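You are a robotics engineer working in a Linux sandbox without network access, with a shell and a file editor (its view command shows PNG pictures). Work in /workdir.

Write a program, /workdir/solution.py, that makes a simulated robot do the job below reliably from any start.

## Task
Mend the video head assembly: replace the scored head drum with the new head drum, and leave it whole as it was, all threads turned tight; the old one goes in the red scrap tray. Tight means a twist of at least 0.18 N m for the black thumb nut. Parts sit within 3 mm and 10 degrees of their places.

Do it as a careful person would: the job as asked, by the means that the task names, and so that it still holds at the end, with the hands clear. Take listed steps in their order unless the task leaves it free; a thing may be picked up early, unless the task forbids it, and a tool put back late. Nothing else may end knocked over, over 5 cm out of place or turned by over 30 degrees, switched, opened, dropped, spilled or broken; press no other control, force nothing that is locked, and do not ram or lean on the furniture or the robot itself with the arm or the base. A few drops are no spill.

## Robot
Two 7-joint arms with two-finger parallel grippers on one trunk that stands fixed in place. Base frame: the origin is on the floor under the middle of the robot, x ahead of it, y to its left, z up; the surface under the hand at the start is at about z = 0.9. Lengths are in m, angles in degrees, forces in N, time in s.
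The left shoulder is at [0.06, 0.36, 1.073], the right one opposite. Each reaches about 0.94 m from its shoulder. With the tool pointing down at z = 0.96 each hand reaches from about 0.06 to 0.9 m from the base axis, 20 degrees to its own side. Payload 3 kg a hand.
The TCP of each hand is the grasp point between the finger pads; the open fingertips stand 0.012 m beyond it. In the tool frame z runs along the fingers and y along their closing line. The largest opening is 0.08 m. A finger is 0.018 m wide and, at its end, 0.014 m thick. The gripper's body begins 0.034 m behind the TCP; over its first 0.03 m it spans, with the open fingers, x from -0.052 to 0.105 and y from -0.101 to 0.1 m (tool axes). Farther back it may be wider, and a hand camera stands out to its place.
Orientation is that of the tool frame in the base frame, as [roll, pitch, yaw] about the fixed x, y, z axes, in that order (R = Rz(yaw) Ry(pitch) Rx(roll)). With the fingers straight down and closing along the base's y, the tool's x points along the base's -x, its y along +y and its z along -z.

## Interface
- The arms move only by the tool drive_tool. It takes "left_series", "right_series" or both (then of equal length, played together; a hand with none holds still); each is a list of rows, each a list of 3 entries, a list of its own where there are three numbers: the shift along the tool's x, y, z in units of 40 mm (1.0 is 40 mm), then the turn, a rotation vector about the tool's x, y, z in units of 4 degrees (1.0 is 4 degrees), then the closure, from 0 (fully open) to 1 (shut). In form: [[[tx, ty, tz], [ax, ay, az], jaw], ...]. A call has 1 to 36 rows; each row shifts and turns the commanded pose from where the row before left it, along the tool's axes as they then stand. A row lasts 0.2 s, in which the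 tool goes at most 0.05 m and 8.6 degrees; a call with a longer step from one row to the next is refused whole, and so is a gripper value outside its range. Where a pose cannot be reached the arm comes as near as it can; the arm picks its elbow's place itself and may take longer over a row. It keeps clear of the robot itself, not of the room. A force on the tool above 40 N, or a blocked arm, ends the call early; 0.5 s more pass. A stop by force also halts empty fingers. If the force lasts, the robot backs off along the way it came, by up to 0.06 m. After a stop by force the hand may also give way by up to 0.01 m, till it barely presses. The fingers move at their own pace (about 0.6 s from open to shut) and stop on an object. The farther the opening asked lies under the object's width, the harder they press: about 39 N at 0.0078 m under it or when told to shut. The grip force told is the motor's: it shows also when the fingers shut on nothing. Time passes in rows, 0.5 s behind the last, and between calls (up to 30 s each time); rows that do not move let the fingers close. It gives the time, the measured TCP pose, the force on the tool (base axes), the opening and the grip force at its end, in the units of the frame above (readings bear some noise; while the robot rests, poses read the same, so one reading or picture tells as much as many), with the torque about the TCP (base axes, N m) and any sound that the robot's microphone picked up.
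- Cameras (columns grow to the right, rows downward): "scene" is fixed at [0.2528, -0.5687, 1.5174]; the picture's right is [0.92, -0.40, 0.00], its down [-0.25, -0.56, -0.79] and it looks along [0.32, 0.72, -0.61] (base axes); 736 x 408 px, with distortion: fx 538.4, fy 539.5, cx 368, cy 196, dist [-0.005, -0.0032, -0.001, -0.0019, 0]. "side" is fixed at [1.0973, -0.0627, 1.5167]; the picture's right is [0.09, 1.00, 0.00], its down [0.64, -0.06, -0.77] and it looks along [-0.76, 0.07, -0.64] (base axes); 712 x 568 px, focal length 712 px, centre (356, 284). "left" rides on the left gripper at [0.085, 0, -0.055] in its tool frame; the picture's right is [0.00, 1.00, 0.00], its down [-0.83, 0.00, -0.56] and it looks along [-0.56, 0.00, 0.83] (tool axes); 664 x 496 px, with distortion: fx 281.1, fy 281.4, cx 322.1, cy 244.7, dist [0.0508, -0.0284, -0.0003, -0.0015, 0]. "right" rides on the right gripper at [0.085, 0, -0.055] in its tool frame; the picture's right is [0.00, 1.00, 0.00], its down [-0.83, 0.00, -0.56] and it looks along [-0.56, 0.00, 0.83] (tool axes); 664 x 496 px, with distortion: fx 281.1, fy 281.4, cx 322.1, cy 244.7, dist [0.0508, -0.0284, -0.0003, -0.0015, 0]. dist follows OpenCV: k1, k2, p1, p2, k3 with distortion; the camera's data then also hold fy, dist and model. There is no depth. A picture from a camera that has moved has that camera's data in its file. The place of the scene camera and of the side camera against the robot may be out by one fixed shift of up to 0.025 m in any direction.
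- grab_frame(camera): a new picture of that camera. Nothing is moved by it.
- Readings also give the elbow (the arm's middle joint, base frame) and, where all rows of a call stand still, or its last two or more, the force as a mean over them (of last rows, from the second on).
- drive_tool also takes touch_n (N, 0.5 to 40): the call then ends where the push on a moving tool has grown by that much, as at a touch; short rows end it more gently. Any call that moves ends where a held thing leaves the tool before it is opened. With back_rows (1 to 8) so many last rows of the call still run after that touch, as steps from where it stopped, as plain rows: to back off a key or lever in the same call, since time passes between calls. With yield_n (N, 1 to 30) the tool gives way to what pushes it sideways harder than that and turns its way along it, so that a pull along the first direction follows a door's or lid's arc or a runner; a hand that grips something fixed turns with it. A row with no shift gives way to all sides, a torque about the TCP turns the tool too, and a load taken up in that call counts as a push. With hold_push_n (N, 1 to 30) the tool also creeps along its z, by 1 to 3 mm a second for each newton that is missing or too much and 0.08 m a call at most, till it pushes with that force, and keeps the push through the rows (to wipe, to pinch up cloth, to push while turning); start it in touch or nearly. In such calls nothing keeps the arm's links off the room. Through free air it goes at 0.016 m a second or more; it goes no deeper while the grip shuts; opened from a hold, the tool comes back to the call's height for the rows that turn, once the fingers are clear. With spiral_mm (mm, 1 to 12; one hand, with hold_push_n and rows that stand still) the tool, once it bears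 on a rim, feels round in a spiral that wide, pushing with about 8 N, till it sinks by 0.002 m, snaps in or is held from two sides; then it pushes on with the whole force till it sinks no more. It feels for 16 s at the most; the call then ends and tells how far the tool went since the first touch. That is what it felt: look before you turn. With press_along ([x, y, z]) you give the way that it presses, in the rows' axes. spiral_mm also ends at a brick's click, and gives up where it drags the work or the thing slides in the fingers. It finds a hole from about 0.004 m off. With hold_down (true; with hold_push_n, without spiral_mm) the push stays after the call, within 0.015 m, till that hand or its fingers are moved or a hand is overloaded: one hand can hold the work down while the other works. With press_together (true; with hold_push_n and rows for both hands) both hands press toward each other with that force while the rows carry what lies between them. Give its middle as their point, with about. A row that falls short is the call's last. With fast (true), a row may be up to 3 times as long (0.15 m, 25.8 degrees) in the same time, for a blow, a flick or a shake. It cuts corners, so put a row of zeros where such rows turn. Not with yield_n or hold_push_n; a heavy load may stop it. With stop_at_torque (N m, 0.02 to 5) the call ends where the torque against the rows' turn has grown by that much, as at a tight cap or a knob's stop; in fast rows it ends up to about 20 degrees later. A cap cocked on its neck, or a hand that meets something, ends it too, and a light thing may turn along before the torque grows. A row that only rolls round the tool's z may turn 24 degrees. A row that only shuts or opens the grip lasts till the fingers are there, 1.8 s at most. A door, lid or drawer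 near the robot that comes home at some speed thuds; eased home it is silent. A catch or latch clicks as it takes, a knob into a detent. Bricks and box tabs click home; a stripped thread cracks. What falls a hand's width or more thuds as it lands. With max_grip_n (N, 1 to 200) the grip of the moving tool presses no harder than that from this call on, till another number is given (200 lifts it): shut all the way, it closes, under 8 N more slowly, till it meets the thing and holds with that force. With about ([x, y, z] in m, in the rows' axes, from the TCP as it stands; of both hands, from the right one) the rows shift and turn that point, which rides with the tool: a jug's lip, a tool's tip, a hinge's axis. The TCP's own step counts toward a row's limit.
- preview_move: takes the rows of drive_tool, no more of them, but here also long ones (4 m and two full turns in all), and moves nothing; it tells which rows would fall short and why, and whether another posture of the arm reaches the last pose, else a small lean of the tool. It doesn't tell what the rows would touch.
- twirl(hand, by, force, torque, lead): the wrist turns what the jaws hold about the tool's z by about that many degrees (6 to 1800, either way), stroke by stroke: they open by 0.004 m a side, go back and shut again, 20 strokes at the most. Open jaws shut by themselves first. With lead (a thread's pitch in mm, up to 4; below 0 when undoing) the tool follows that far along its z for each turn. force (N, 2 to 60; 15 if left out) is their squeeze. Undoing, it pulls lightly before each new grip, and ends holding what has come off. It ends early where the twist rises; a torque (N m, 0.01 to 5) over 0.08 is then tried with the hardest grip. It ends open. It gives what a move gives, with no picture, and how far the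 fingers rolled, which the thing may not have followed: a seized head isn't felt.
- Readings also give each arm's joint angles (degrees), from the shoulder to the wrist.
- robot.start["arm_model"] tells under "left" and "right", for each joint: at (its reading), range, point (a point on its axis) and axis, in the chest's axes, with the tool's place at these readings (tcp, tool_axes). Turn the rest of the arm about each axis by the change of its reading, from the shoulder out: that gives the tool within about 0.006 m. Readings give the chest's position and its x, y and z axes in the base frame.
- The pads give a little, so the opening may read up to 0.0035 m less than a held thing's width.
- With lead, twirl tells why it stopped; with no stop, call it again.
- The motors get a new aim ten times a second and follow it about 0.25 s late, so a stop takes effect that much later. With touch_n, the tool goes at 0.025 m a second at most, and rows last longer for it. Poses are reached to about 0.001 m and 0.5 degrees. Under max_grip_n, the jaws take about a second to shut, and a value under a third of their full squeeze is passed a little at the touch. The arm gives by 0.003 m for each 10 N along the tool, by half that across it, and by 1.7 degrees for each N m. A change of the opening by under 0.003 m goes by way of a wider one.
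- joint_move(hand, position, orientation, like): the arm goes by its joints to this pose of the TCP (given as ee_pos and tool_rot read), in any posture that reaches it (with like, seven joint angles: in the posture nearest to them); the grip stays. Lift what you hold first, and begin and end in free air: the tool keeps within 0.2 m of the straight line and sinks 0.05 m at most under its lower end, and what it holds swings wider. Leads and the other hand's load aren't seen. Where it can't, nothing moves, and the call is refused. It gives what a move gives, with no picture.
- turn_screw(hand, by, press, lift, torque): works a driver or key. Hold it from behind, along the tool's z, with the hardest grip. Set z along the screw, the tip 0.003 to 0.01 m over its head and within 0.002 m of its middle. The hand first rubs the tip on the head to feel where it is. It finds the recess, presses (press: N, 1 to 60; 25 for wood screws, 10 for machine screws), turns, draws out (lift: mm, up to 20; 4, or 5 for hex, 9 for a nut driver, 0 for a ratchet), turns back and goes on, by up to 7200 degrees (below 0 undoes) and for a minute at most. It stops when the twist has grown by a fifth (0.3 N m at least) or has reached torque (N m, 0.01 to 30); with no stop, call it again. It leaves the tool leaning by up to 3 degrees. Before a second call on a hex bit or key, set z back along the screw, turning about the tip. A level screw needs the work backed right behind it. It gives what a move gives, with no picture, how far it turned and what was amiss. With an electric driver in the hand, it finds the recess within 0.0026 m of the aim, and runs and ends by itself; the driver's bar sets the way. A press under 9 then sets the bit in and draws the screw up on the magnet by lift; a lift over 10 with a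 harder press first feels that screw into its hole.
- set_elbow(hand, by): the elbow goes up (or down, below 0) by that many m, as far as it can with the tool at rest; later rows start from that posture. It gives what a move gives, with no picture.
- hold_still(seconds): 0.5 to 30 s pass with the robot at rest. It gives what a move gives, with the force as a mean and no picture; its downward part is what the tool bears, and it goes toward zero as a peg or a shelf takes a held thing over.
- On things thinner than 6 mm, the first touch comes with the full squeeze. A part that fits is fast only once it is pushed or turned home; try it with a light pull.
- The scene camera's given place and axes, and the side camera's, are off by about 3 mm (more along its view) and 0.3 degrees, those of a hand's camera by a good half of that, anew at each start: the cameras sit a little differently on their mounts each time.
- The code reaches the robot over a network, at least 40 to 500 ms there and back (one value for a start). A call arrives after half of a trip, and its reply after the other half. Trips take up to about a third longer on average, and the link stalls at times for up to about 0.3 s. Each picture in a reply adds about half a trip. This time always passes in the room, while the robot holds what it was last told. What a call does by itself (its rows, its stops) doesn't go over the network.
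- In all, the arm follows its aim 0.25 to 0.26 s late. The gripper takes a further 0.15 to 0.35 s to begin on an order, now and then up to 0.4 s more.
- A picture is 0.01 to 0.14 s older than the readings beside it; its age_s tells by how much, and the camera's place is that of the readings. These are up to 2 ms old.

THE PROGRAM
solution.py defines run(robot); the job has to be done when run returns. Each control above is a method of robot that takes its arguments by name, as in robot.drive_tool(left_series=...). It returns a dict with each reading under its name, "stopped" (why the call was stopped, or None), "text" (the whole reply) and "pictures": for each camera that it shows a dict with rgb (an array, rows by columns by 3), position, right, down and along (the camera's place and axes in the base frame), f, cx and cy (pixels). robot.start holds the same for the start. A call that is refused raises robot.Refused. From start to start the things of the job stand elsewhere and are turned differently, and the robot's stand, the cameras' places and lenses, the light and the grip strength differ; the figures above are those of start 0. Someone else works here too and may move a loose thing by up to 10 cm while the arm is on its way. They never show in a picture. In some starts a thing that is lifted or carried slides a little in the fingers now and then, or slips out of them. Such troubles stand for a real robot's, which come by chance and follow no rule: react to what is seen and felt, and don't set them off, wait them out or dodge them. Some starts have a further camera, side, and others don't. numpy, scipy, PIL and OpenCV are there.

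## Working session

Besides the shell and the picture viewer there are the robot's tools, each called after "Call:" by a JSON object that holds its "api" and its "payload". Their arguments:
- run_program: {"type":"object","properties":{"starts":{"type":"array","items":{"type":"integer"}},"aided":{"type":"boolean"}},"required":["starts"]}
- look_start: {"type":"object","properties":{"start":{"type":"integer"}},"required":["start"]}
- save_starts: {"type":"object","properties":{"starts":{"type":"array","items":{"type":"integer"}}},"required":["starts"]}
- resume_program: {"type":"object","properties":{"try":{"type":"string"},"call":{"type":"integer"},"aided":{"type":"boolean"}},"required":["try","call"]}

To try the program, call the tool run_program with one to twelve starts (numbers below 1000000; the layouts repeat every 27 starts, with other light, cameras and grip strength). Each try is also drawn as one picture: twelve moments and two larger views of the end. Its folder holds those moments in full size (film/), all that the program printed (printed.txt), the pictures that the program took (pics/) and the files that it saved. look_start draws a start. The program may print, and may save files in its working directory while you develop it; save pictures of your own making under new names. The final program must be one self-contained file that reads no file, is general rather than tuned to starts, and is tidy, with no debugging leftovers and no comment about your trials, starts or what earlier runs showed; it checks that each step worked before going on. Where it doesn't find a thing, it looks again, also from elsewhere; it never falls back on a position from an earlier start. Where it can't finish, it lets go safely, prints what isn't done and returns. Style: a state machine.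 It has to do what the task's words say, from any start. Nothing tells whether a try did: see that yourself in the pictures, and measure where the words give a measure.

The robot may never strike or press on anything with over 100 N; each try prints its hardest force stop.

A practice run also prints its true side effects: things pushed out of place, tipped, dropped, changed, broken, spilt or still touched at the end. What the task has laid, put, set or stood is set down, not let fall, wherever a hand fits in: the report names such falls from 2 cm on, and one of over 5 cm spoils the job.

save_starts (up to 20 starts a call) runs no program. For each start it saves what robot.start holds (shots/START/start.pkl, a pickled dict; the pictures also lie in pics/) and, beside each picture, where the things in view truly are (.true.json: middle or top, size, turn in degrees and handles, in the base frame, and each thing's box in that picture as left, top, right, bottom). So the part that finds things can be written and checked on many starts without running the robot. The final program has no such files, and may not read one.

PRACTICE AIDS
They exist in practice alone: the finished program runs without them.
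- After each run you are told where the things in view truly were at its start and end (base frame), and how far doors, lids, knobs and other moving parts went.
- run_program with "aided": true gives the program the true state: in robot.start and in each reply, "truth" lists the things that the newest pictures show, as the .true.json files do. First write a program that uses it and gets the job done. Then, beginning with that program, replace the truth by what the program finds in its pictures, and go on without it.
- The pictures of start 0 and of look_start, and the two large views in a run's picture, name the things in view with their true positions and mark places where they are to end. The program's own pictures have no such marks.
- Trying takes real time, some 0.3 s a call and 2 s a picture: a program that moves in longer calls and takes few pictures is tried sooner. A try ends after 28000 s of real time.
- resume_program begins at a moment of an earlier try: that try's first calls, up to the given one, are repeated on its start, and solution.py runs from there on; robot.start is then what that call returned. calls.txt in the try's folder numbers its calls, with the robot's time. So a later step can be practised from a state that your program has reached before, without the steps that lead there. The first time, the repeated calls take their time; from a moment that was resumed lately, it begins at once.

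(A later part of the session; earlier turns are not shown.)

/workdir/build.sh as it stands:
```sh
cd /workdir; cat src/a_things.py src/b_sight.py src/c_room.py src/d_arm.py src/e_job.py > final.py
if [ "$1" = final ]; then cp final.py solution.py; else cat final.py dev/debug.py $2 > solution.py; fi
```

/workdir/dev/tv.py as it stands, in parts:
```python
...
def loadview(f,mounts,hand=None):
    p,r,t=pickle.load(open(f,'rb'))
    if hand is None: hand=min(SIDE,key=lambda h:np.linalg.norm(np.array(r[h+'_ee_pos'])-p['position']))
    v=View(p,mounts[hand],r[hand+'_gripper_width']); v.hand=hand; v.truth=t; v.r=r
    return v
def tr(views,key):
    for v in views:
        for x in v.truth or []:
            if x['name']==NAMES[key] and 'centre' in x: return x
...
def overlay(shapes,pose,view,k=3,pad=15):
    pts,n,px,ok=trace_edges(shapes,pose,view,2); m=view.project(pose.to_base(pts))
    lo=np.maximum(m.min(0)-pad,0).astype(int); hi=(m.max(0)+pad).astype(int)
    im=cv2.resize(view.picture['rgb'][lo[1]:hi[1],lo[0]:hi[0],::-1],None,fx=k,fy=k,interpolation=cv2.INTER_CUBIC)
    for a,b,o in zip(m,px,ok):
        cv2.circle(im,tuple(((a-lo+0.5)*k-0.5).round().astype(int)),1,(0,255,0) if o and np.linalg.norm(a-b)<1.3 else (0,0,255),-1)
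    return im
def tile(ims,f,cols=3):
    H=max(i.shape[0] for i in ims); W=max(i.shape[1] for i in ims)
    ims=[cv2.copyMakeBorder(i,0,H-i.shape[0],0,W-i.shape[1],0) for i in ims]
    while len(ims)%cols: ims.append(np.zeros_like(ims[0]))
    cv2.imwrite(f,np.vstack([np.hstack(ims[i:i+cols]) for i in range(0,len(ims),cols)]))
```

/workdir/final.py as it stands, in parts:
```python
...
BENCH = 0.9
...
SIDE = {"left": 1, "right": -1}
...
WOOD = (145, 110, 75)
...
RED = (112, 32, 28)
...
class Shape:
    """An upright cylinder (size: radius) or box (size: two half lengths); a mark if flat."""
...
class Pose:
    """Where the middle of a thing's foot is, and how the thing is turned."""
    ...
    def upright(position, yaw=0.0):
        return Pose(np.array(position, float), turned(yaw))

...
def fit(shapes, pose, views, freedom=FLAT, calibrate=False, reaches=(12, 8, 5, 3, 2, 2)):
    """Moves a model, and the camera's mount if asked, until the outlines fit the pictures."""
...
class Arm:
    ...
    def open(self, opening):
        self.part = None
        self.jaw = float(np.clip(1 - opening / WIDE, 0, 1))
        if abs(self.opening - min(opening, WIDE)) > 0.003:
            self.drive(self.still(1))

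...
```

```bash
cd /workdir; cat src/e_job.py
```

```text
# -------------------------------------------------------------------------------- the job

GRASP = 0.0155              # the TCP's height over the foot of a part that it holds
HOVER = 0.045               # how far over its goal the hand stops to look
TRAY_FLOOR = 0.004
PITCH = 1.25                # of the spindle's thread, in mm
TWIST = 0.3                 # N m, for the thumb nut
TILTS = (0, 5, -5, 10, -10, 15, -15, 20, -20, 25, -25)
RELAY = 3.0                 # the cost of putting a part down to take it anew
ATTEMPTS = 8
SURVEY = [[(0.56, 0.16, 1.15, 0), (0.70, 0.16, 1.13, 0)],
          [(0.72, 0.26, 1.12, -80), (0.62, 0.40, 1.14, 0)],
          [(0.50, 0.20, 1.14, 40), (0.72, 0.16, 1.14, 80)]]


class Unfinished(Exception):
    """The job cannot be carried on."""


@dataclass
class Stance:
    """A pose of one tool, with the cost that ranks it."""
    arm: Arm
    position: np.ndarray
    yaw: float
    tilt: float
    cost: float = 0.0

    @property
    def pose(self):
        return Pose(self.position, tool_rotation(self.yaw, self.tilt))


class Repair:
    """The state machine. Each state is a method that returns the next state."""

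    def __init__(self, robot):
        self.robot = robot
        readings = dict(robot.start)
        self.arms = [Arm(robot, name, readings) for name in SIDE]
        self.arm = None
        self.room = Room()
        things = make_things()
        self.things = list(things.values())
        self.stand, self.tray = things["stand"], things["tray"]
        self.old, self.new = things["old"], things["new"]
        self.flywheel, self.nut, self.brush = things["flywheel"], things["nut"], things["brush"]
        self.steps = [(self.brush, "bench"), (self.nut, "bench"), (self.flywheel, "bench"),
                      (self.old, "tray"), (self.new, "stand"), (self.flywheel, "stand"),
                      (self.nut, "stand"), (self.brush, "stand")]
        self.setbacks = 0
        self.shunned = []       # stances at which the hand met something

    def run(self):
        state = self.survey
        while state:
            try:
                state = state()
            except (Setback, self.robot.Refused) as setback:
                print(f"Trying again: {setback}")
                self.setbacks += 1
                state = self.choose if self.setbacks < ATTEMPTS else self.give_up
            except Unfinished as reason:
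                print(f"Stopping: {reason}")
                state = self.give_up

    @property
    def part(self):
        return self.steps[0][0]

    @property
    def goal(self):
        return self.steps[0][1]

    # States

    def survey(self):
        """Looks over the bench with both hands until stand, tray and new drum are found."""
        wanted = [self.stand, self.tray, self.new]
        for stops in SURVEY:
            views = [view for stop in stops for view in self.look_with_both(*stop)]
            for thing in [thing for thing in wanted if thing.pose is None]:
                pose = search(thing, self.model(thing), views, BENCH, (0.7, 0), 0.45,
                              lambda pose: self.vacant(pose, thing))
                if pose:
                    self.put(thing, self.keyed(thing, pose, views) or pose)
                    self.room.forget(thing)
            if all(thing.pose for thing in wanted):
                self.room.find_edge(self.stand.pose.position)
                return self.choose
        raise Unfinished("not found: " + ", ".join(t.name for t in wanted if t.pose is None))

    def choose(self):
        """Picks what the first open step needs next."""
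        if not all(thing.pose for thing in self.things):
            return self.survey
        if any(thing.place == "lost" for thing in self.things):
            return self.find
        if not self.steps:
            return self.inspect
        if self.part.place == self.goal:
            self.steps.pop(0)
            self.setbacks, self.shunned = 0, []
            return self.choose
        if self.part.place == "stand":
            return self.take_off
        if self.part.place != "hand":
            return self.pick_up
        if self.goal == "bench" or not self.delivery(self.part, self.arm, self.arm.hold):
            return self.park
        return self.scrap if self.goal == "tray" else self.install

    def find(self):
        """Searches from above and from several sides for what is not where it was."""
        thing = next(thing for thing in self.things if thing.place == "lost")
        last = thing.pose.position
        holding = [arm for arm in self.arms if arm.part]
        arm = self.use(holding[0] if holding else self.nearest_arm(last))
        if not arm.part:
            arm.open(WIDE)
        for height, shift in ((1.06, 0), (1.13, 0), (1.13, 0.18), (1.13, -0.18)):
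            views = []
            for turn in (0, -90, 90):
                views.append(self.look_at(last + [0, shift, 0], turn, height))
                if self.spot(thing, views, last, 0.35):
                    return self.choose
        raise Unfinished(f"the {thing.name} is not to be found")

    def take_off(self):
        """Takes the topmost part off the stand."""
        part = self.part
        arm = self.seize(part, self.stand)
        if part is self.nut:
            self.unscrew()
        clear = BENCH + SPINDLE_TOP + GRASP + 0.012
        if arm.rise(clear, step=0.004, touch_n=15):
            self.let_go("stand")
            raise Setback(f"the {part.name} does not come off")
        return self.choose

    def pick_up(self):
        """Lifts the part from where it lies."""
        arm = self.seize(self.part, self.part)
        arm.rise(arm.position[2] + HOVER)
        return self.choose

    def park(self):
        """Sets the held part down on a free stretch of the bench."""
        part, stance = self.part, self.parking()
        self.travel(stance, HOVER)
        self.check_hold(self.look())
        self.set_down(stance, BENCH, "bench")
        self.locate(part, self.look())
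        return self.choose

    def scrap(self):
        """Sets the old drum down in the middle of the tray."""
        arm = self.arm
        self.travel(self.delivery(self.old, arm, arm.hold), HOVER)
        view = self.look()
        self.check_hold(view)
        self.locate(self.tray, view)
        self.set_down(self.deliverable(), BENCH + TRAY_FLOOR, "tray")
        self.locate(self.old, self.look())
        return self.choose

    def install(self):
        """Puts the held part on its spindle or post and makes it fast."""
        part, arm = self.part, self.arm
        entry = SPINDLE_TOP - part.seat[2]
        self.travel(self.delivery(part, arm, arm.hold), entry + 0.03)
        view = self.look()
        self.check_hold(view)
        self.locate(self.stand, view)
        stance = self.deliverable()
        try:
            self.thread_on(stance, entry)
        except Setback:
            if arm.part:
                arm.rise(stance.position[2] + entry + 0.012, step=0.004)
            raise
        if part is self.nut:
            self.screw_on()
        self.let_go("stand")
        self.confirm(part)
        return self.choose

    def inspect(self):
        """Takes the hands away from the finished work."""
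        self.rest(self.arm)
        print("Done: the new drum is in, the nut is tight and the scored drum lies in the tray.")
        return None

    def give_up(self):
        """Puts down what is held, takes the hands away and tells what is left to do."""
        try:
            if self.arm and self.arm.part:
                self.steps.insert(0, (self.arm.part, "bench"))
                try:
                    self.park()
                finally:
                    self.steps.pop(0)
            for arm in self.arms:
                self.rest(arm)
        except (Setback, Unfinished, self.robot.Refused) as reason:
            print(f"While withdrawing: {reason}")
        print("Not done: " + ", ".join(f"{part.name} to the {goal}" for part, goal in self.steps))
        return None

    # What is where

    def model(self, thing):
        """The shapes of a thing; those of the stand with all that sits on it."""
        riders = [part for part in self.things if part.place == "stand" and thing is self.stand]
        return thing.shapes + [shape.raised(part.seat[2], part.seat[0])
                               for part in riders for shape in part.shapes]

    def seat(self, part):
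        return self.stand.pose.carrying(Pose.upright(part.seat))

    def put(self, thing, pose):
        thing.pose = pose
        if thing is self.stand:
            for part in self.things:
                if part.place == "stand":
                    part.pose = self.seat(part)

    def standing(self, *apart):
        return [thing for thing in self.things
                if thing.pose and thing.place not in ("hand", "lost") and thing not in apart]

    def vacant(self, pose, thing):
        """Whether a pose is over the bench and no other known part has that place."""
        return pose.position[0] > self.room.edge and not any(
            other.width and span(other.pose.position - pose.position) < 0.4 * other.width
            for other in self.standing(thing) if other.place != "stand")

    def keyed(self, thing, pose, views):
        """The pose with the yaw that matters for fitting the thing; None if that is not seen."""
        return hole_turn(pose, views) if thing is self.new else pose

    def locate(self, thing, view):
        """Finds a thing in a fresh view; a setback if it is not close to where it was."""
        match = fit(self.model(thing), thing.pose, [view])
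        if match.share < CONVINCING:
            before = thing.pose.position
            if not self.spot(thing, [view], before, 0.15):
                thing.place = "lost"
                raise Setback(f"the {thing.name} is not where it was")
            if span(thing.pose.position - before) > 0.012:
                raise Setback(f"the {thing.name} has moved")
        else:
            self.put(thing, self.keyed(thing, match.pose, [view])
                     or Pose.upright(match.pose.position, thing.pose.yaw))

    def spot(self, thing, views, centre, radius):
        """Searches views for a thing and notes its place; tells whether it was found."""
        if thing.seat and thing.place == "lost" and self.sits_on_stand(thing, views):
            thing.place, thing.pose = "stand", self.seat(thing)
            return True
        pose = search(thing, self.model(thing), views, BENCH, centre, radius,
                      lambda pose: self.vacant(pose, thing))
        if pose is None:
            return False
        thing.place = "bench"
        self.put(thing, self.keyed(thing, pose, views) or pose)
        return True

    def sits_on_stand(self, part, views):
        match = fit(part.shapes, self.seat(part), views, RAISED)
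        return (match.share > CONVINCING
                and np.linalg.norm(match.pose.position - self.seat(part).position) < 0.0025)

    def confirm(self, part):
        """Checks by sight that a part sits at its place on the stand."""
        view = self.look()
        self.locate(self.stand, view)
        if not self.sits_on_stand(part, [view]):
            print(f"The {part.name} was not seen at its seat.")

    def check_hold(self, view):
        """Measures how the part lies in the fingers now."""
        arm, part = self.arm, self.arm.part
        match = fit(part.shapes, part.pose, [replace_load(view)], FREE)
        self.hold_seen = match

    # Looking

    def look(self):
        view = self.arm.look()
        self.room.carve(view)
        return view

    def look_with_both(self, x, y, z, yaw):
        rows = [arm.rows([(np.array([x, y * arm.side, z]), yaw * arm.side, 0)]) for arm in self.arms]
        count = max(map(len, rows))
        for first in range(0, count, 36):
            self.arms[0].call("drive_tool", **{
                f"{arm.name}_series": (own + arm.still(count - len(own)))[first:first + 36]
                for arm, own in zip(self.arms, rows)})
        views = [arm.look() for arm in self.arms]
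        for arm, view in zip(self.arms, views):
            arm.resting = False
            self.room.carve(view)
        return views

    def look_at(self, point, turn, height):
        """A view from over a point, with the tool turned against the arm's direction."""
        arm = self.arm
        self.travel(Stance(arm, np.r_[point[:2], height], arm.bearing(point) + turn * arm.side, 0))
        return self.look()

    def calibrate(self, thing):
        """Finds how the camera sits on the hand, from views of one thing from three sides."""
        arm = self.arm
        views = [self.look_at(thing.pose.position, turn, BENCH + 0.145) for turn in (90, 0, -90)]
        self.locate(thing, views[-1])
        match = fit(self.model(thing), thing.pose, views, calibrate=True)
        if match.share < CONVINCING:
            raise Setback(f"the views of the {thing.name} do not agree")
        arm.mount[:], arm.calibrated = match.mount, True
        self.put(thing, self.keyed(thing, match.pose, views) or match.pose)

    # Planning

    def nearest_arm(self, point):
        return min(self.arms, key=lambda arm: span(point - arm.shoulder))

    def clearance(self, part):
        """How wide the fingers open to take or leave a part."""
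        return part.width + 0.018

    def rank(self, arm, positions, yaws, tilts, points, crowding, hover):
        """The costs of tool poses: how crowded, how strained and how tilted they are."""
        positions = np.broadcast_to(positions, (len(yaws), 3))
        cost = np.maximum(arm.strain(positions, yaws, tilts),
                          arm.strain(positions + hover * UP, yaws, tilts)) + 0.1 * np.abs(tilts)
        for stance in self.shunned:
            cost += 5 * ((span(positions - stance.position) < 0.02) & (stance.arm is arm)
                         & (np.hypot(yaws - stance.yaw, tilts - stance.tilt) < 20))
        able = np.flatnonzero(np.isfinite(cost))
        if len(able):
            rotations = tool_rotation(yaws[able], tilts[able])
            cost[able] += crowding(points @ rotations.transpose(0, 2, 1) + positions[able, None])
        return cost

    def grasps(self, part):
        """The ways to take a part where it is, the cheapest first."""
        crowding = crowding_of(self.room.heights(self.standing(part)))
        turns = np.arange(-360, 361, 180 if part is self.brush else 10)
        upright = part is self.nut and "stand" in (part.place, self.goal)
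        yaws, tilts = (grid.ravel() for grid in
                       np.meshgrid(part.pose.yaw + turns, TILTS[:1] if upright else TILTS))
        position = part.pose.position + GRASP * UP
        mounted = part.place == "stand"
        hover = SPINDLE_TOP - part.seat[2] + 0.005 if mounted else HOVER
        stances = []
        for arm in self.arms:
            cost = self.rank(arm, position, yaws, tilts, hand_points(self.clearance(part)),
                             crowding, hover)
            cost += 0.002 * np.abs(yaws - arm.yaw) if arm is self.arm else 1.0
            stances += [Stance(arm, position, *pose) for pose in zip(yaws, tilts, cost)
                        if np.isfinite(pose[2])]
        return sorted(stances, key=lambda stance: stance.cost)

    def grasp_for(self, part):
        """The best grasp, counting in whether the part gets to its goal with it."""
        stances = self.grasps(part)
        if not stances:
            raise Unfinished(f"the {part.name} is out of reach")
        if self.goal == "bench":
            return stances[0]
        best, least = stances[0], stances[0].cost + RELAY + self.ease_of_goal(part)
        crowding = self.crowding_at_goal(part)
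        for stance in stances:
            if stance.cost > least:
                break
            end = self.delivery(part, stance.arm, part.pose.relative(stance.pose), crowding)
            if end and stance.cost + end.cost < least:
                best, least = stance, stance.cost + end.cost
        return best

    def ease_of_goal(self, part):
        """The least cost at which any hand could deliver a part that it holds well."""
        crowding = self.crowding_at_goal(part)
        holds = [Pose.upright([0, 0, 0]).relative(Pose(GRASP * UP, tool_rotation(yaw, tilt)))
                 for yaw in (0, 180) for tilt in TILTS[:1 if part is self.nut else 7]]
        ends = [self.delivery(part, arm, hold, crowding) for arm in self.arms for hold in holds]
        if not any(ends):
            raise Unfinished(f"the {self.goal} is out of reach")
        return min(end.cost for end in ends if end)

    def crowding_at_goal(self, part):
        return crowding_of(self.room.heights(self.standing(part, self.tray)))

    def stances_for(self, hold, foot, headings):
        """Positions, yaws and tilts of the tool that stand a held part upright at a point."""
        up = hold.rotation[:, 2]
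        tilt = np.degrees(np.arctan2(-up[0], -up[2]))
        ahead = heading(tool_rotation(0, tilt) @ hold.rotation[:, 0])
        yaws = np.asarray(headings, float) - ahead
        tilts = np.full(len(yaws), tilt)
        return foot - tool_rotation(yaws, tilts) @ hold.position, yaws, tilts

    def delivery(self, part, arm, hold, crowding=None):
        """The best stance that brings a part held in this way to its goal, or None."""
        if self.goal == "tray":
            foot, hover = self.tray.pose.position + TRAY_FLOOR * UP, HOVER
            level = heading(tool_rotation(0) @ hold.rotation[:, 0])
            headings = self.tray.pose.yaw + level + np.arange(-495, 496, 90)
        else:
            foot, hover = self.seat(part).position, SPINDLE_TOP - part.seat[2] + 0.005
            step = 360 if part in (self.new, self.brush) else 10
            headings = self.stand.pose.yaw + np.arange(-360, 361, step)
        positions, yaws, tilts = self.stances_for(hold, foot, headings)
        cost = self.rank(arm, positions, yaws, tilts, hand_points(self.clearance(part)),
                         crowding or self.crowding_at_goal(part), hover)
        cost += 0.4 * np.abs(tilts) * (self.goal == "stand" and part is not self.brush)
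        order = cost + 0.002 * np.abs(yaws - arm.yaw)
        best = order.argmin()
        if cost[best] > (np.inf if self.goal == "tray" else 8) or not np.isfinite(cost[best]):
            return None
        return Stance(arm, positions[best], yaws[best], tilts[best], cost[best])

    def deliverable(self):
        stance = self.delivery(self.part, self.arm, self.arm.hold)
        if stance is None or abs(stance.yaw - self.arm.yaw) > 25:
            raise Setback(f"the {self.part.name} needs another approach")
        return stance

    def parking(self):
        """The stance that sets the held part down at the best free spot."""
        arm, part = self.arm, self.arm.part
        heights = self.room.heights(self.standing())
        spots = self.room.ground[::4, ::4].reshape(-1, 3)
        space = [Room.at(cv2.distanceTransform(np.uint8(heights <= level), cv2.DIST_L2, 5), spots)
                 * Room.CELL for level in (0, 0.04)]
        target = self.tray if self.goal == "tray" else self.stand
        taker = self.nearest_arm(target.pose.position)
        far = np.maximum(span(spots - taker.shoulder), span(spots - arm.shoulder))
        cost = (30 * np.maximum(0.07 + part.width / 2 - space[0], 0)
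                + 15 * np.maximum(0.12 - space[1], 0) + 60 * np.maximum(far - 0.75, 0)
                + 20 * np.maximum(self.room.edge + 0.08 - spots[:, 0], 0)
                + 3 * span(spots - target.pose.position))
        cost[(space[0] < part.width / 2 + 0.01) | (spots[:, 0] < self.room.edge + 0.04)] = np.inf
        crowding = crowding_of(heights)
        points = np.vstack([hand_points(self.clearance(part)), arm.hold.to_base(underside(part))])
        stances = []
        for k in np.argsort(cost)[:40]:
            positions, yaws, tilts = self.stances_for(
                arm.hold, spots[k], part.pose.yaw + np.arange(-360, 361, 15))
            total = (cost[k] + self.rank(arm, positions, yaws, tilts, points, crowding, HOVER)
                     + 0.004 * np.abs(yaws - arm.yaw))
            best = total.argmin()
            stances.append(Stance(arm, positions[best], yaws[best], tilts[best], total[best]))
        best = min(stances, key=lambda stance: stance.cost)
        if not np.isfinite(best.cost):
            raise Unfinished(f"there is no room for the {part.name}")
        return best

    # Moving

    def use(self, arm):
        """Makes an arm the working one, with the other out of its way."""
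        for other in self.arms:
            if other is not arm:
                self.rest(other)
        self.arm, arm.resting = arm, False
        return arm

    def rest(self, arm):
        if not arm.resting:
            arm.rise(BENCH + 0.17, step=0.03)
            arm.move(np.array([0.42, 0.45 * arm.side, 1.2]), 0, 0)
            arm.resting = True

    def travel(self, stance, hover=0.0):
        """Goes to a point over a stance, as low over everything on the way as is safe."""
        arm = stance.arm
        start = np.r_[arm.position, arm.yaw, arm.tilt]
        end = np.r_[stance.position + hover * UP, stance.yaw, stance.tilt]
        count = int(max(span(end - start) / 0.02, span(end[3:] - start[3:]) / ROW_TURN)) + 2
        way = np.linspace(start, end, count)
        points = hand_points(arm.opening)
        if arm.part:
            points = np.vstack([points, arm.hold.to_base(underside(arm.part))])
        points = points @ tool_rotation(way[:, 3], way[:, 4]).transpose(0, 2, 1)
        roof = Room.widened(self.room.heights(self.standing()), 0.028, 0.018)
        needed = BENCH + np.max(Room.at(roof, points + way[:, None, :3]) - points[..., 2], axis=1)
        needed = np.maximum(needed, BENCH + GRASP + HOVER)
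        needed[[0, -1]] = np.maximum(needed[[0, -1]], way[[0, -1], 2])
        needed = np.maximum(needed, np.maximum(np.r_[needed[1:], 0], np.r_[0, needed[:-1]]))
        way[:, 2] = np.minimum(np.maximum.accumulate(needed),
                               np.maximum.accumulate(needed[::-1])[::-1])
        way[:, 2] = np.maximum(way[:, 2], min(start[2], end[2]))
        arm.rise(way[0, 2], step=0.03)
        poses = [(arm.within_reach(pose[:3], *pose[3:]), *pose[3:]) for pose in way[1:]]
        if arm.drive(arm.rows(poses)):
            raise Setback(f"the {arm.name} hand met something on its way")
        goal = arm.within_reach(end[:3], stance.yaw, stance.tilt)
        if np.linalg.norm(arm.position - goal) > 0.004:
            arm.move(goal, stance.yaw, stance.tilt, step=0.02)

    # Handling

    def seize(self, part, landmark):
        """Closes the fingers on a part, guided by fresh views of the landmark."""
        stance = self.grasp_for(part)
        arm = self.use(stance.arm)
        if not arm.calibrated:
            arm.open(WIDE)
            self.calibrate(landmark)
            return self.seize(part, landmark)
        arm.open(self.clearance(part))
        self.travel(stance, max(HOVER, BENCH + 0.135 - stance.position[2])
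                    if landmark is self.stand else HOVER)
        before = part.pose
        self.locate(landmark, self.look())
        turn = wrap(part.pose.yaw - before.yaw) if part in (self.brush, self.new) else 0
        if abs(turn) > 12:
            raise Setback(f"the {part.name} has turned")
        stance = replace(stance, position=part.pose.position + GRASP * UP, yaw=stance.yaw + turn)
        self.approach(stance)
        if landmark is part:
            try:
                self.locate(part, self.look())
            except Setback:
                arm.rise(stance.position[2] + HOVER)
                raise
        arm.settle(part.pose.position + GRASP * UP, stance.yaw, stance.tilt)
        arm.shut()
        if abs(arm.opening - part.width + 0.001) > 0.004:
            arm.open(self.clearance(part))
            arm.rise(stance.position[2] + HOVER)
            raise Setback(f"the fingers did not close on the {part.name}")
        self.note_hold(part)
        return arm

    def note_hold(self, part):
        arm = self.arm
        arm.part, arm.hold, part.place = part, part.pose.relative(arm.pose), "hand"
        arm.hold.position[1] = 0

    def approach(self, stance):
        """Comes straight down to a stance, ready to stop at a touch."""
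        arm = stance.arm
        above = np.r_[stance.position[:2], min(arm.position[2], stance.position[2] + 0.035)]
        arm.move(arm.within_reach(above, stance.yaw, stance.tilt), stance.yaw, stance.tilt, step=0.015)
        if arm.move(stance.position, stance.yaw, stance.tilt, step=0.005, touch_n=5):
            self.shunned.append(stance)
            arm.rise(stance.position[2] + HOVER)
            raise Setback(f"the {arm.name} hand met something on its way down")

    def set_down(self, stance, level, place):
        """Lowers the held part until it bears on what is at this level, and lets go."""
        arm, part = self.arm, self.arm.part
        arm.settle(np.r_[stance.position[:2], arm.position[2]], stance.yaw, stance.tilt, 0.002)
        touched = arm.move(stance.position + 0.008 * UP, step=0.005, touch_n=4)
        touched = touched or arm.move(stance.position - 0.008 * UP, step=0.002, touch_n=3)
        if not touched or part.pose.position[2] > level + 0.012:
            self.shunned.append(stance)
            arm.rise(stance.position[2] + HOVER)
            raise Setback(f"the {part.name} does not come to rest there")
        part.pose = Pose.upright(np.r_[part.pose.position[:2], level], part.pose.yaw)
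        self.let_go(place)

    def let_go(self, place):
        arm, part = self.arm, self.part
        arm.open(part.width + 0.012)
        part.place = place
        if place == "stand":
            part.pose = self.seat(part)
        arm.rise(BENCH + 0.135 if place == "stand" else arm.position[2] + HOVER, step=0.012)

    def thread_on(self, stance, entry):
        """Lowers the held part over its spindle or post, feeling for the hole if need be."""
        arm, part = self.arm, self.part

        def gap():
            return arm.position[2] - stance.position[2]

        arm.settle(stance.position + (entry + 0.004) * UP, stance.yaw, stance.tilt)
        arm.move(stance.position + (entry - 0.006) * UP, step=0.002, touch_n=3)
        if gap() > entry - 0.003:
            arm.press(8 if part is self.brush else 5, spiral_mm=min(4 + 2 * self.setbacks, 8))
        if gap() > entry - 0.003:
            raise Setback(f"the {part.name} does not find its hole")
        if part is self.nut:
            arm.press(4, arm.still(5))
            return
        if gap() > 0.002:
            arm.move(np.r_[arm.position[:2], stance.position[2] - 0.002], step=0.003, touch_n=4)
        arm.press(10 if part is self.brush else 5, arm.still(6))
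        for turn in (8, -8, 16, -16, 24, -24) if part is self.new else ():
            if gap() > 0.003:
                rows = arm.rows([(arm.position, arm.yaw + (stance.yaw + turn - arm.yaw) * k / 8,
                                  arm.tilt) for k in range(1, 9)])
                arm.press(4, rows, stop_at_torque=0.1)
        if gap() > 0.003:
            raise Setback(f"the {part.name} does not go down to its seat")

    def twirl(self, by, **options):
        arm = self.arm
        arm.part = None
        stopped = arm.call("twirl", hand=arm.name, by=by, lead=float(np.sign(by) * PITCH), **options)
        arm.jaw = 1 - arm.opening / WIDE
        return stopped or ""

    def unscrew(self):
        """Turns the nut until it is off its thread and in the fingers."""
        arm, nut = self.arm, self.nut
        hold, nut.place = arm.hold, "stand"
        for attempt in range(6):
            if "come off" in self.twirl(-1080, force=20):
                arm.shut()
                arm.part, nut.place = nut, "hand"
                arm.hold = Pose(np.array([0, 0, hold.position[2]]), hold.rotation)
                return
        self.let_go("stand")
        raise Setback("the thumb nut does not come off its thread")

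    def screw_on(self):
        """Turns the nut down until the twist has risen to what is asked."""
        self.nut.place = "stand"
        for attempt in range(6):
            if "torque" in self.twirl(1080, force=20, torque=TWIST):
                return
        raise Unfinished("the thumb nut does not get tight")


def replace_load(view):
    import copy
    view = copy.copy(view)
    view.load = None
    view.clear = view.clear | (np.abs(np.arange(view.clear.shape[1]) - 322) < 78) & (np.arange(view.clear.shape[0]) < 460)[:, None]
    return view


def run(robot):
    Repair(robot).run()
```

```bash
cd /workdir; cat dev/debug.py; cat dev/tv.py; cat dev/t3.py; cat dev/t6.py; cat dev/t2.py; ls runs; ls runs/013_start4 | head -30
```

```text
# DEBUG
import pickle as _pk, time as _tm, traceback as _tb
np.set_printoptions(precision=1,suppress=True,linewidth=200)
_L=open('log.txt','w'); _S=dict(n=0,job=None)
_N={'stand':'video head stand','scrap tray':'red scrap tray','new drum':'new head drum','scored drum':'scored head drum','flywheel':'brass flywheel disc','thumb nut':'black thumb nut','brush arm':'orange brush arm'}
def _log(*a):
    print(*a,file=_L,flush=True)
class _Spy:
    def __init__(s,r): s.r=r; s.start=r.start; s.Refused=r.Refused; s.truth=None
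    def __getattr__(s,name):
        def f(**kw):
            r=getattr(s.r,name)(**kw); _S['n']+=1
            if name=='grab_frame':
                s.truth=r.get('truth'); j=_S['job']; h=kw['camera']; p=dict(r['pictures'][h]); p['rgb']=cv2.imencode('.png',p['rgb'])[1]
                a=[a for a in j.arms if a.name==h][0]
                _pk.dump((p,{k:v for k,v in a.readings.items() if k not in('pictures','truth','arm_model')},s.truth,a.mount.copy(),{t.name:(t.place,t.pose and (t.pose.position,t.pose.rotation)) for t in j.things}),open(f"k_{_S['n']:03d}{h[0]}.pkl",'wb'))
                _log(f"  {_S['n']} look {h}")
                return r
            h='left' if 'left_series' in kw or kw.get('hand')=='left' else 'right'
            if name=='hold_still': h=_S['job'].arm.name
            extra=[l[:140] for l in r['text'].split('\n') if l and not l.startswith(('left_','right_','time_s','chest','left joints allow','right joints allow','stops so far','truth'))]
            o={k:(len(v) if 'series' in k else v) for k,v in kw.items() if k!='hand'}
            _log(f"  {_S['n']} t={r.get('time_s')} {name[:5]} {' '.join(f'{k[:5]}={v}' for k,v in o.items())} p={r[h+'_ee_pos']} r={r[h+'_tool_rot']} F={r[h+'_wrist_force']} w={r[h+'_gripper_width']}",' | '.join(extra))
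            return r
        return f
def _diff(j,t,pose=None):
    pose=pose or t.pose
    for x in j.robot.truth or []:
        if x['name']==_N[t.name] and 'centre' in x and 'tilt' in x:
            c={'stand':[-0.003,0,0.046],'brush arm':[0.0235,0,0.01],'scrap tray':[0,0,0.012],'thumb nut':[0,0,0.007]}.get(t.name,[0,0,t.height/2])
            return f"err={(pose.to_base(c)-x['centre'])*1000} yaw={wrap(pose.yaw-x['yaw'],t.period or 360):.1f} lean={pose.lean:.1f}/{x['tilt']}"
    return 'no truth'
def _wrap(name,after=None):
    f=getattr(Repair,name)
    def g(s,*a,**k):
        t0=_tm.process_time()
        if not after: _log(f"== {name} {s.part.name if s.steps else ''}")
        try: r=f(s,*a,**k)
        except Exception as e:
            _log(f"  !! {name}: {type(e).__name__} {e}")
            if not isinstance(e,(Setback,Unfinished)): _log(_tb.format_exc())
            raise
        if after: after(s,r,*a)
        return r
    setattr(Repair,name,g)
for _n in 'survey find take_off pick_up park scrap install inspect give_up'.split(): _wrap(_n)
_fit=fit
def fit(*a,**k):
    m=_fit(*a,**k); _S['m']=m; return m
_wrap('locate',lambda s,r,t,v:_log(f"  LOC {t.name} {_S['m'].share:.2f}/{_S['m'].shown} {_diff(s,t)}"))
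_wrap('calibrate',lambda s,r,t:_log(f"  CAL {_S['m'].share:.2f} {s.arm.mount[:3]*1000} {_diff(s,t)} edge={s.room.edge:.3f}"))
_wrap('check_hold',lambda s,r,v:_log(f"  HOLD {s.arm.part.name} believed {_diff(s,s.arm.part)} seen {_S['m'].share:.2f}/{_S['m'].shown} {_diff(s,s.arm.part,_S['m'].pose)}"))
_wrap('sits_on_stand',lambda s,r,t,v:_log(f"  SITS {t.name} {r} {_S['m'].share:.2f}/{_S['m'].shown} {_diff(s,t,_S['m'].pose)}"))
_st=lambda tag:(lambda s,r,*a:_log(f"  {tag} {r.arm.name} {r.position*1000} yaw={r.yaw:.0f} tilt={r.tilt:.0f} cost={r.cost:.2f}"))
_wrap('grasp_for',_st('GRASP')); _wrap('parking',_st('SPOT')); _wrap('deliverable',_st('GOAL'))
def run(robot):
    j=_S['job']=Repair(_Spy(robot)); j.run(); _log('cpu',_tm.process_time())
import pickle,time,sys,glob
exec(open('src/a_things.py').read()+open('src/b_sight.py').read())
np.set_printoptions(precision=1,suppress=True,linewidth=200)
NAMES=dict(stand='black thumb nut',tray='red scrap tray',new='new head drum',old='scored head drum',flywheel='brass flywheel disc',nut='black thumb nut',brush='orange brush arm')
def loadview(f,mounts,hand=None):
    p,r,t=pickle.load(open(f,'rb'))
    if hand is None: hand=min(SIDE,key=lambda h:np.linalg.norm(np.array(r[h+'_ee_pos'])-p['position']))
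    v=View(p,mounts[hand],r[hand+'_gripper_width']); v.hand=hand; v.truth=t; v.r=r
    return v
def tr(views,key):
    for v in views:
        for x in v.truth or []:
            if x['name']==NAMES[key] and 'centre' in x: return x
def assembled(T,keys=('old','flywheel','nut','brush')):
    return T['stand'].shapes+[s.raised(T[k].seat[2],T[k].seat[0]) for k in keys for s in T[k].shapes]
def overlay(shapes,pose,view,k=3,pad=15):
    pts,n,px,ok=trace_edges(shapes,pose,view,2); m=view.project(pose.to_base(pts))
    lo=np.maximum(m.min(0)-pad,0).astype(int); hi=(m.max(0)+pad).astype(int)
    im=cv2.resize(view.picture['rgb'][lo[1]:hi[1],lo[0]:hi[0],::-1],None,fx=k,fy=k,interpolation=cv2.INTER_CUBIC)
    for a,b,o in zip(m,px,ok):
        cv2.circle(im,tuple(((a-lo+0.5)*k-0.5).round().astype(int)),1,(0,255,0) if o and np.linalg.norm(a-b)<1.3 else (0,0,255),-1)
    return im
def tile(ims,f,cols=3):
    H=max(i.shape[0] for i in ims); W=max(i.shape[1] for i in ims)
    ims=[cv2.copyMakeBorder(i,0,H-i.shape[0],0,W-i.shape[1],0) for i in ims]
    while len(ims)%cols: ims.append(np.zeros_like(ims[0]))
    cv2.imwrite(f,np.vstack([np.hstack(ims[i:i+cols]) for i in range(0,len(ims),cols)]))
exec(open('dev/tv.py').read()); exec(open('final.py').read())
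class Fake:
    Refused=KeyError
for s in (1,4,6,26):
    M={h:np.zeros(6) for h in SIDE}
    V=[loadview(f'runs/013_start{s}/x_s{k}{h}.pkl',M) for k in (0,1) for h in 'lr']
    f=Fake(); f.start=V[-1].r; j=Repair(f); it=iter([V[:2],V[2:]])
    def lwb(*a):
        vs=next(it)
        for v in vs: j.room.carve(v)
        return vs
    j.look_with_both=lwb; t0=time.time(); j.survey(); print(s,'survey',round(time.time()-t0,1),'edge',j.room.edge)
    for k,t in (('stand',j.stand),('tray',j.tray),('new',j.new)):
        x=tr(V,k); print('  ',k,(t.pose.position-x['centre'])[:2]*1000,round(wrap(t.pose.yaw-x['yaw'],t.period or 360),1))
    for fn in sorted(glob.glob(f'runs/013_start{s}/x_c*.pkl')): j.room.carve(loadview(fn,M))
    while j.steps:
        p=j.part; t0=time.time(); g=j.grasp_for(p); a=j.arm=g.arm
        a.readings.update({a.name+'_ee_pos':g.position,a.name+'_tool_rot':Rotation.from_matrix(g.pose.rotation).as_euler('xyz',degrees=True),a.name+'_joint angles':[0]*6+[a.side*(g.yaw-a.bearing(g.position))]})
        j.note_hold(p); d=j.delivery(p,a,a.hold) if j.goal!='bench' else None; e=d or j.parking()
        p.pose=e.pose.carrying(a.hold); p.place=j.goal if d else 'bench'; a.part=None
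        print(f'   {p.name:12s} {a.name} yaw {g.yaw:.0f} tilt {g.tilt} cost {g.cost:.2f} -> {p.place} {e.position*1000} yaw {e.yaw:.0f} cost {e.cost:.2f}  {time.time()-t0:.1f}s')
        if p is j.new and p.place=='stand' or p is j.old and p.place=='tray':pass
        if p is j.flywheel and p.place=='bench': H=j.room.heights(j.standing())
        if p.place==j.goal: j.steps.pop(0)
    globals().setdefault('ims',[]).append(cv2.applyColorMap(cv2.resize(np.uint8(np.sqrt(H/0.11)*255)[::-1,::-1],None,fx=2.3,fy=2.3,interpolation=0),cv2.COLORMAP_TURBO))
tile(ims,'v/a.png',2)
exec(open('dev/tv.py').read()); exec(open('final.py').read())
ims=[]
for s,f in ((26,'s0r'),(26,'s1r'),(4,'s1r'),(4,'s1l'),(1,'s1r'),(6,'s1r'),(4,'s2r'),(6,'c2r')):
    T=make_things(); M={h:np.zeros(6) for h in SIDE}; v=loadview(f'runs/013_start{s}/x_{f}.pkl',M); t=tr([v],'tray')
    if not t: continue
    m=fit(T['tray'].shapes,Pose.upright([*t['centre'][:2],BENCH],t['yaw']),[v]); print(s,f,m.found,m.shown,(m.pose.position-t['centre'])[:2]*1000)
    ims.append(overlay(T['tray'].shapes,m.pose,v,2.2,10))
tile(ims,'v/a.png',4)
exec(open('dev/tv.py').read())
from scipy.optimize import least_squares
np.set_printoptions(precision=2,suppress=True,linewidth=200)
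D0=dict(px=-3,py=0,phx=65,phy=55,ptop=16.5,lx=-3,ly=-42,lhx=58.2,lhy=10.1,lz=18,nr=12.5,fr=20.7,dr=24.5,cx=-52,ch=10,c0=81.5,c1=101,bx=-18.5,bhx=23.5,bhy=3.9,b0=97,b1=99.2,n0=81.5,n1=91.6,f0=66,f1=78,plow=5)
K=list(D0)
def model(d):
    d={k:v/1000 for k,v in zip(K,d)}; g=type('g',(),d)
    return [Shape((g.phx,g.phy),g.plow,g.ptop,TEAL,WOOD,at=(g.px,g.py)),Shape((g.lhx,g.lhy),g.lz,g.lz,PAPER,TEAL,at=(g.lx,g.ly)),
      Shape((0.027,),0.012,0.066),Shape((0.007,),0.012,0.093,at=(g.cx,0)),Shape((g.dr,),0.066,0.066,BROWN,SILVER),
      Shape((g.fr,),g.f0,g.f1,BRASS,WOOD),Shape((g.nr,),g.n0,g.n1,BLACK,BRASS),Shape((g.ch,g.ch),g.c0,g.c1,ORANGE,WOOD,at=(g.cx,0)),Shape((g.bhx,g.bhy),g.b0,g.b1,ORANGE,WOOD,at=(g.bx,0))]
sets=[]
for s in (1,4,6,26,0):
    M={h:np.zeros(6) for h in SIDE}
    fs=sorted(glob.glob(f'runs/013_start{s}/x_c*.pkl'))+glob.glob(f'runs/013_start{s}/x_b0.pkl') if s else sorted(glob.glob('runs/003_start0/x_v*.pkl'))
    C=[loadview(f,M) for f in fs]; t=tr(C,'stand'); sets.append((C,np.r_[t['centre'][:2],t['yaw']]))
def pts(sh,idx,eye):
    # same sample index, positions follow the dimensions
    s=sh; 
    kind,a,b,low=idx
    if len(s.size)==1: p=np.array(s.at)+s.size[0]*a
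    else: p=np.array(s.at)+a*np.array(s.size)
    bev=min(0.0005,(s.high-s.low)/2)
    return np.c_[p,np.where(low,s.low+bev,s.high-bev)]
x=np.r_[list(D0.values()),np.zeros(9*len(sets))].astype(float); nd=len(K)
def pose_of(x,i):
    v=x[nd+9*i:nd+9*i+9]; t=sets[i][1]
    return Pose.upright([t[0]+v[0]/1000,t[1]+v[1]/1000,BENCH],t[2]+v[2]),np.r_[v[3:6]/1000,np.radians(v[6:9])]
for reach in (10,6,4,3,2,2):
    sh=model(x[:nd]); obs=[]
    for i,(C,_) in enumerate(sets):
        p,m=pose_of(x,i)
        for v in C:
            v.mount[:]=m
            for j,s in enumerate(sh):
                if s.around is None: continue
                one=[q if k==j else replace(q,around=None) for k,q in enumerate(sh)]
                P,n,px,ok=trace_edges(one,p,v,reach); P,n,px=P[ok],n[ok],px[ok]
                if len(P): obs.append((i,v,j,(0,(P[:,:2]-s.at)/np.array(s.size),0,P[:,2]<(s.low+s.high)/2-1e-6),n,px))
    def res(x,parts=False):
        sh=model(x[:nd]); out=[]; PM=[pose_of(x,i) for i in range(len(sets))]
        for i,v,j,idx,n,px in obs:
            out.append(np.sum((v.project(PM[i][0].to_base(pts(sh[j],idx,None)),PM[i][1])-px)*n,1))
        if parts: return out
        pri=np.r_[(x[:nd]-list(D0.values()))/np.array([0.05 if k in('n1','f1','f0','n0','c1') else 1.0 for k in K]),(x[nd:].reshape(-1,9)/[1,1,1,2,2,3,.17,.17,.17]).ravel()]
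        e=np.concatenate(out); c=max(0.7,reach*0.3); return np.r_[0.5*np.sign(e)*c*np.sqrt(np.log1p((e/c)**2)+1e-12),pri]
    x=least_squares(res,x,max_nfev=5).x
print({k:round(float(v),2) for k,v in zip(K,x)}); print(x[nd:].reshape(-1,9))
r=res(x,True)
for j in range(9):
    a=[q for q,o in zip(r,obs) if o[2]==j]
    if a: a=np.concatenate(a); print(j,len(a),np.median(a).round(2),np.median(np.abs(a)).round(2))
ims=[]
for i in (0,2):
    p,m=pose_of(x,i); ims+=[overlay(model(x[:nd]),p,v,2) for v in sets[i][0][:3]]
tile(ims,'v/a.png')
003_start0
004_start0
005_start0
006_start0
007_start0
008_start0
009_start0
010_start0
011_start0
012_start0
013_start1
013_start26
013_start4
013_start6
014_start0
calls.txt
film
film.png
pics
printed.txt
solution.py
x_b0.pkl
x_b0.png
x_b1.pkl
x_b1.png
x_b2.pkl
x_b2.png
x_c0l.pkl
x_c0l.png
x_c1l.pkl
x_c1l.png
x_c2l.pkl
x_c2l.png
x_s0l.pkl
x_s0l.png
x_s0r.pkl
x_s0r.png
x_s1l.pkl
x_s1l.png
x_s1r.pkl
x_s1r.png
x_s2l.pkl
x_s2l.png
x_s2r.pkl
x_s2r.png
```

```bash
cd /workdir; sh build.sh; cat > dev/t7.py <<'E'
exec(open('dev/tv.py').read()); exec(open('final.py').read())
D=[]
for s in (1,4,6,26):
    M={h:np.zeros(6) for h in SIDE}
    for f in sorted(glob.glob(f'runs/013_start{s}/x_*.pkl')):
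        v=loadview(f,M); t=tr([v],'tray')
        if t: D.append((s,f[-8:-4],v,t))
print(len(D),D[0][3])
for half in (0.047,0.048,0.0485,0.049):
  for lo,hi in ((0.001,0.024),(0.003,0.024),(0.003,0.022),(0.001,0.022),(0.004,0.026)):
    sh=[Shape((half,half),lo,hi,RED,WOOD)]; out=[]
    for s,f,v,t in D:
        m=fit(sh,Pose.upright([*t['centre'][:2],BENCH],t['yaw']),[v])
        if m.shown>120: out.append(m.share)
    print(half,lo,hi,len(out),np.mean(out).round(2),np.min(out).round(2))
E
python3 dev/t7.py
```

```text
45 {'name': 'red scrap tray', 'centre': [0.703, -0.059, 0.912], 'size': [0.1, 0.1, 0.024], 'yaw': -86.0, 'tilt': 0, 'foot_top_z': [0.9, 0.924]}
0.047 0.001 0.024 33 0.6 0.29
0.047 0.003 0.024 33 0.57 0.3
0.047 0.003 0.022 34 0.56 0.28
0.047 0.001 0.022 33 0.57 0.3
0.047 0.004 0.026 33 0.63 0.24
0.048 0.001 0.024 33 0.68 0.28
0.048 0.003 0.024 33 0.64 0.28
0.048 0.003 0.022 34 0.58 0.3
0.048 0.001 0.022 33 0.59 0.27
0.048 0.004 0.026 33 0.7 0.24
0.0485 0.001 0.024 33 0.73 0.4
0.0485 0.003 0.024 33 0.7 0.27
0.0485 0.003 0.022 34 0.6 0.26
0.0485 0.001 0.022 34 0.64 0.25
0.0485 0.004 0.026 33 0.72 0.34
0.049 0.001 0.024 33 0.71 0.32
0.049 0.003 0.024 33 0.71 0.37
0.049 0.003 0.022 34 0.65 0.27
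0.049 0.001 0.022 33 0.7 0.33
0.049 0.004 0.026 33 0.7 0.26
```

```bash
cd /workdir; cat > dev/t7.py <<'E'
exec(open('dev/tv.py').read()); exec(open('final.py').read())
D=[]
for s in (1,4,6,26):
    M={h:np.zeros(6) for h in SIDE}
    for f in sorted(glob.glob(f'runs/013_start{s}/x_*.pkl')):
        v=loadview(f,M); t=tr([v],'tray')
        if t: D.append((s,f[-8:-4],v,t))
sh=[Shape((0.0487,0.0487),0.002,0.025,RED,WOOD)]; ims=[]
R=[]
for s,f,v,t in D:
    m=fit(sh,Pose.upright([*t['centre'][:2],BENCH],t['yaw']),[v])
    if m.shown>120: R.append((m.share,s,f,m,v))
R.sort(key=lambda r:r[0])
print([(round(r[0],2),r[1],r[2]) for r in R])
tile([overlay(sh,r[3].pose,r[4],2,10) for r in R[:6]+R[-2:]],'v/a.png',4)
E
python3 dev/t7.py
```

```text
[(np.float64(0.32), 4, '_c0l'), (np.float64(0.39), 6, '_c2r'), (np.float64(0.5), 1, '_s1r'), (np.float64(0.51), 1, 'x_b2'), (np.float64(0.55), 6, '_s2r'), (np.float64(0.55), 4, '_s2r'), (np.float64(0.57), 26, '_s2r'), (np.float64(0.58), 1, 'x_b0'), (np.float64(0.58), 4, '_s1r'), (np.float64(0.59), 4, '_s0r'), (np.float64(0.61), 4, 'x_b2'), (np.float64(0.65), 1, '_s0r'), (np.float64(0.67), 4, '_s2l'), (np.float64(0.69), 26, '_s1r'), (np.float64(0.72), 1, '_c2l'), (np.float64(0.73), 6, '_s2l'), (np.float64(0.73), 26, '_s0r'), (np.float64(0.76), 4, 'x_b0'), (np.float64(0.76), 26, '_s2l'), (np.float64(0.77), 4, '_s1l'), (np.float64(0.81), 6, '_s0r'), (np.float64(0.81), 26, '_c0r'), (np.float64(0.82), 1, '_c1l'), (np.float64(0.82), 1, '_s0l'), (np.float64(0.82), 4, '_c1l'), (np.float64(0.83), 6, '_s1r'), (np.float64(0.83), 6, '_c0r'), (np.float64(0.84), 6, '_s0l'), (np.float64(0.86), 1, '_s2l'), (np.float64(0.87), 4, '_s0l'), (np.float64(0.92), 4, '_c2l'), (np.float64(0.95), 1, '_s1l'), (np.float64(0.98), 1, '_s2r')]
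```

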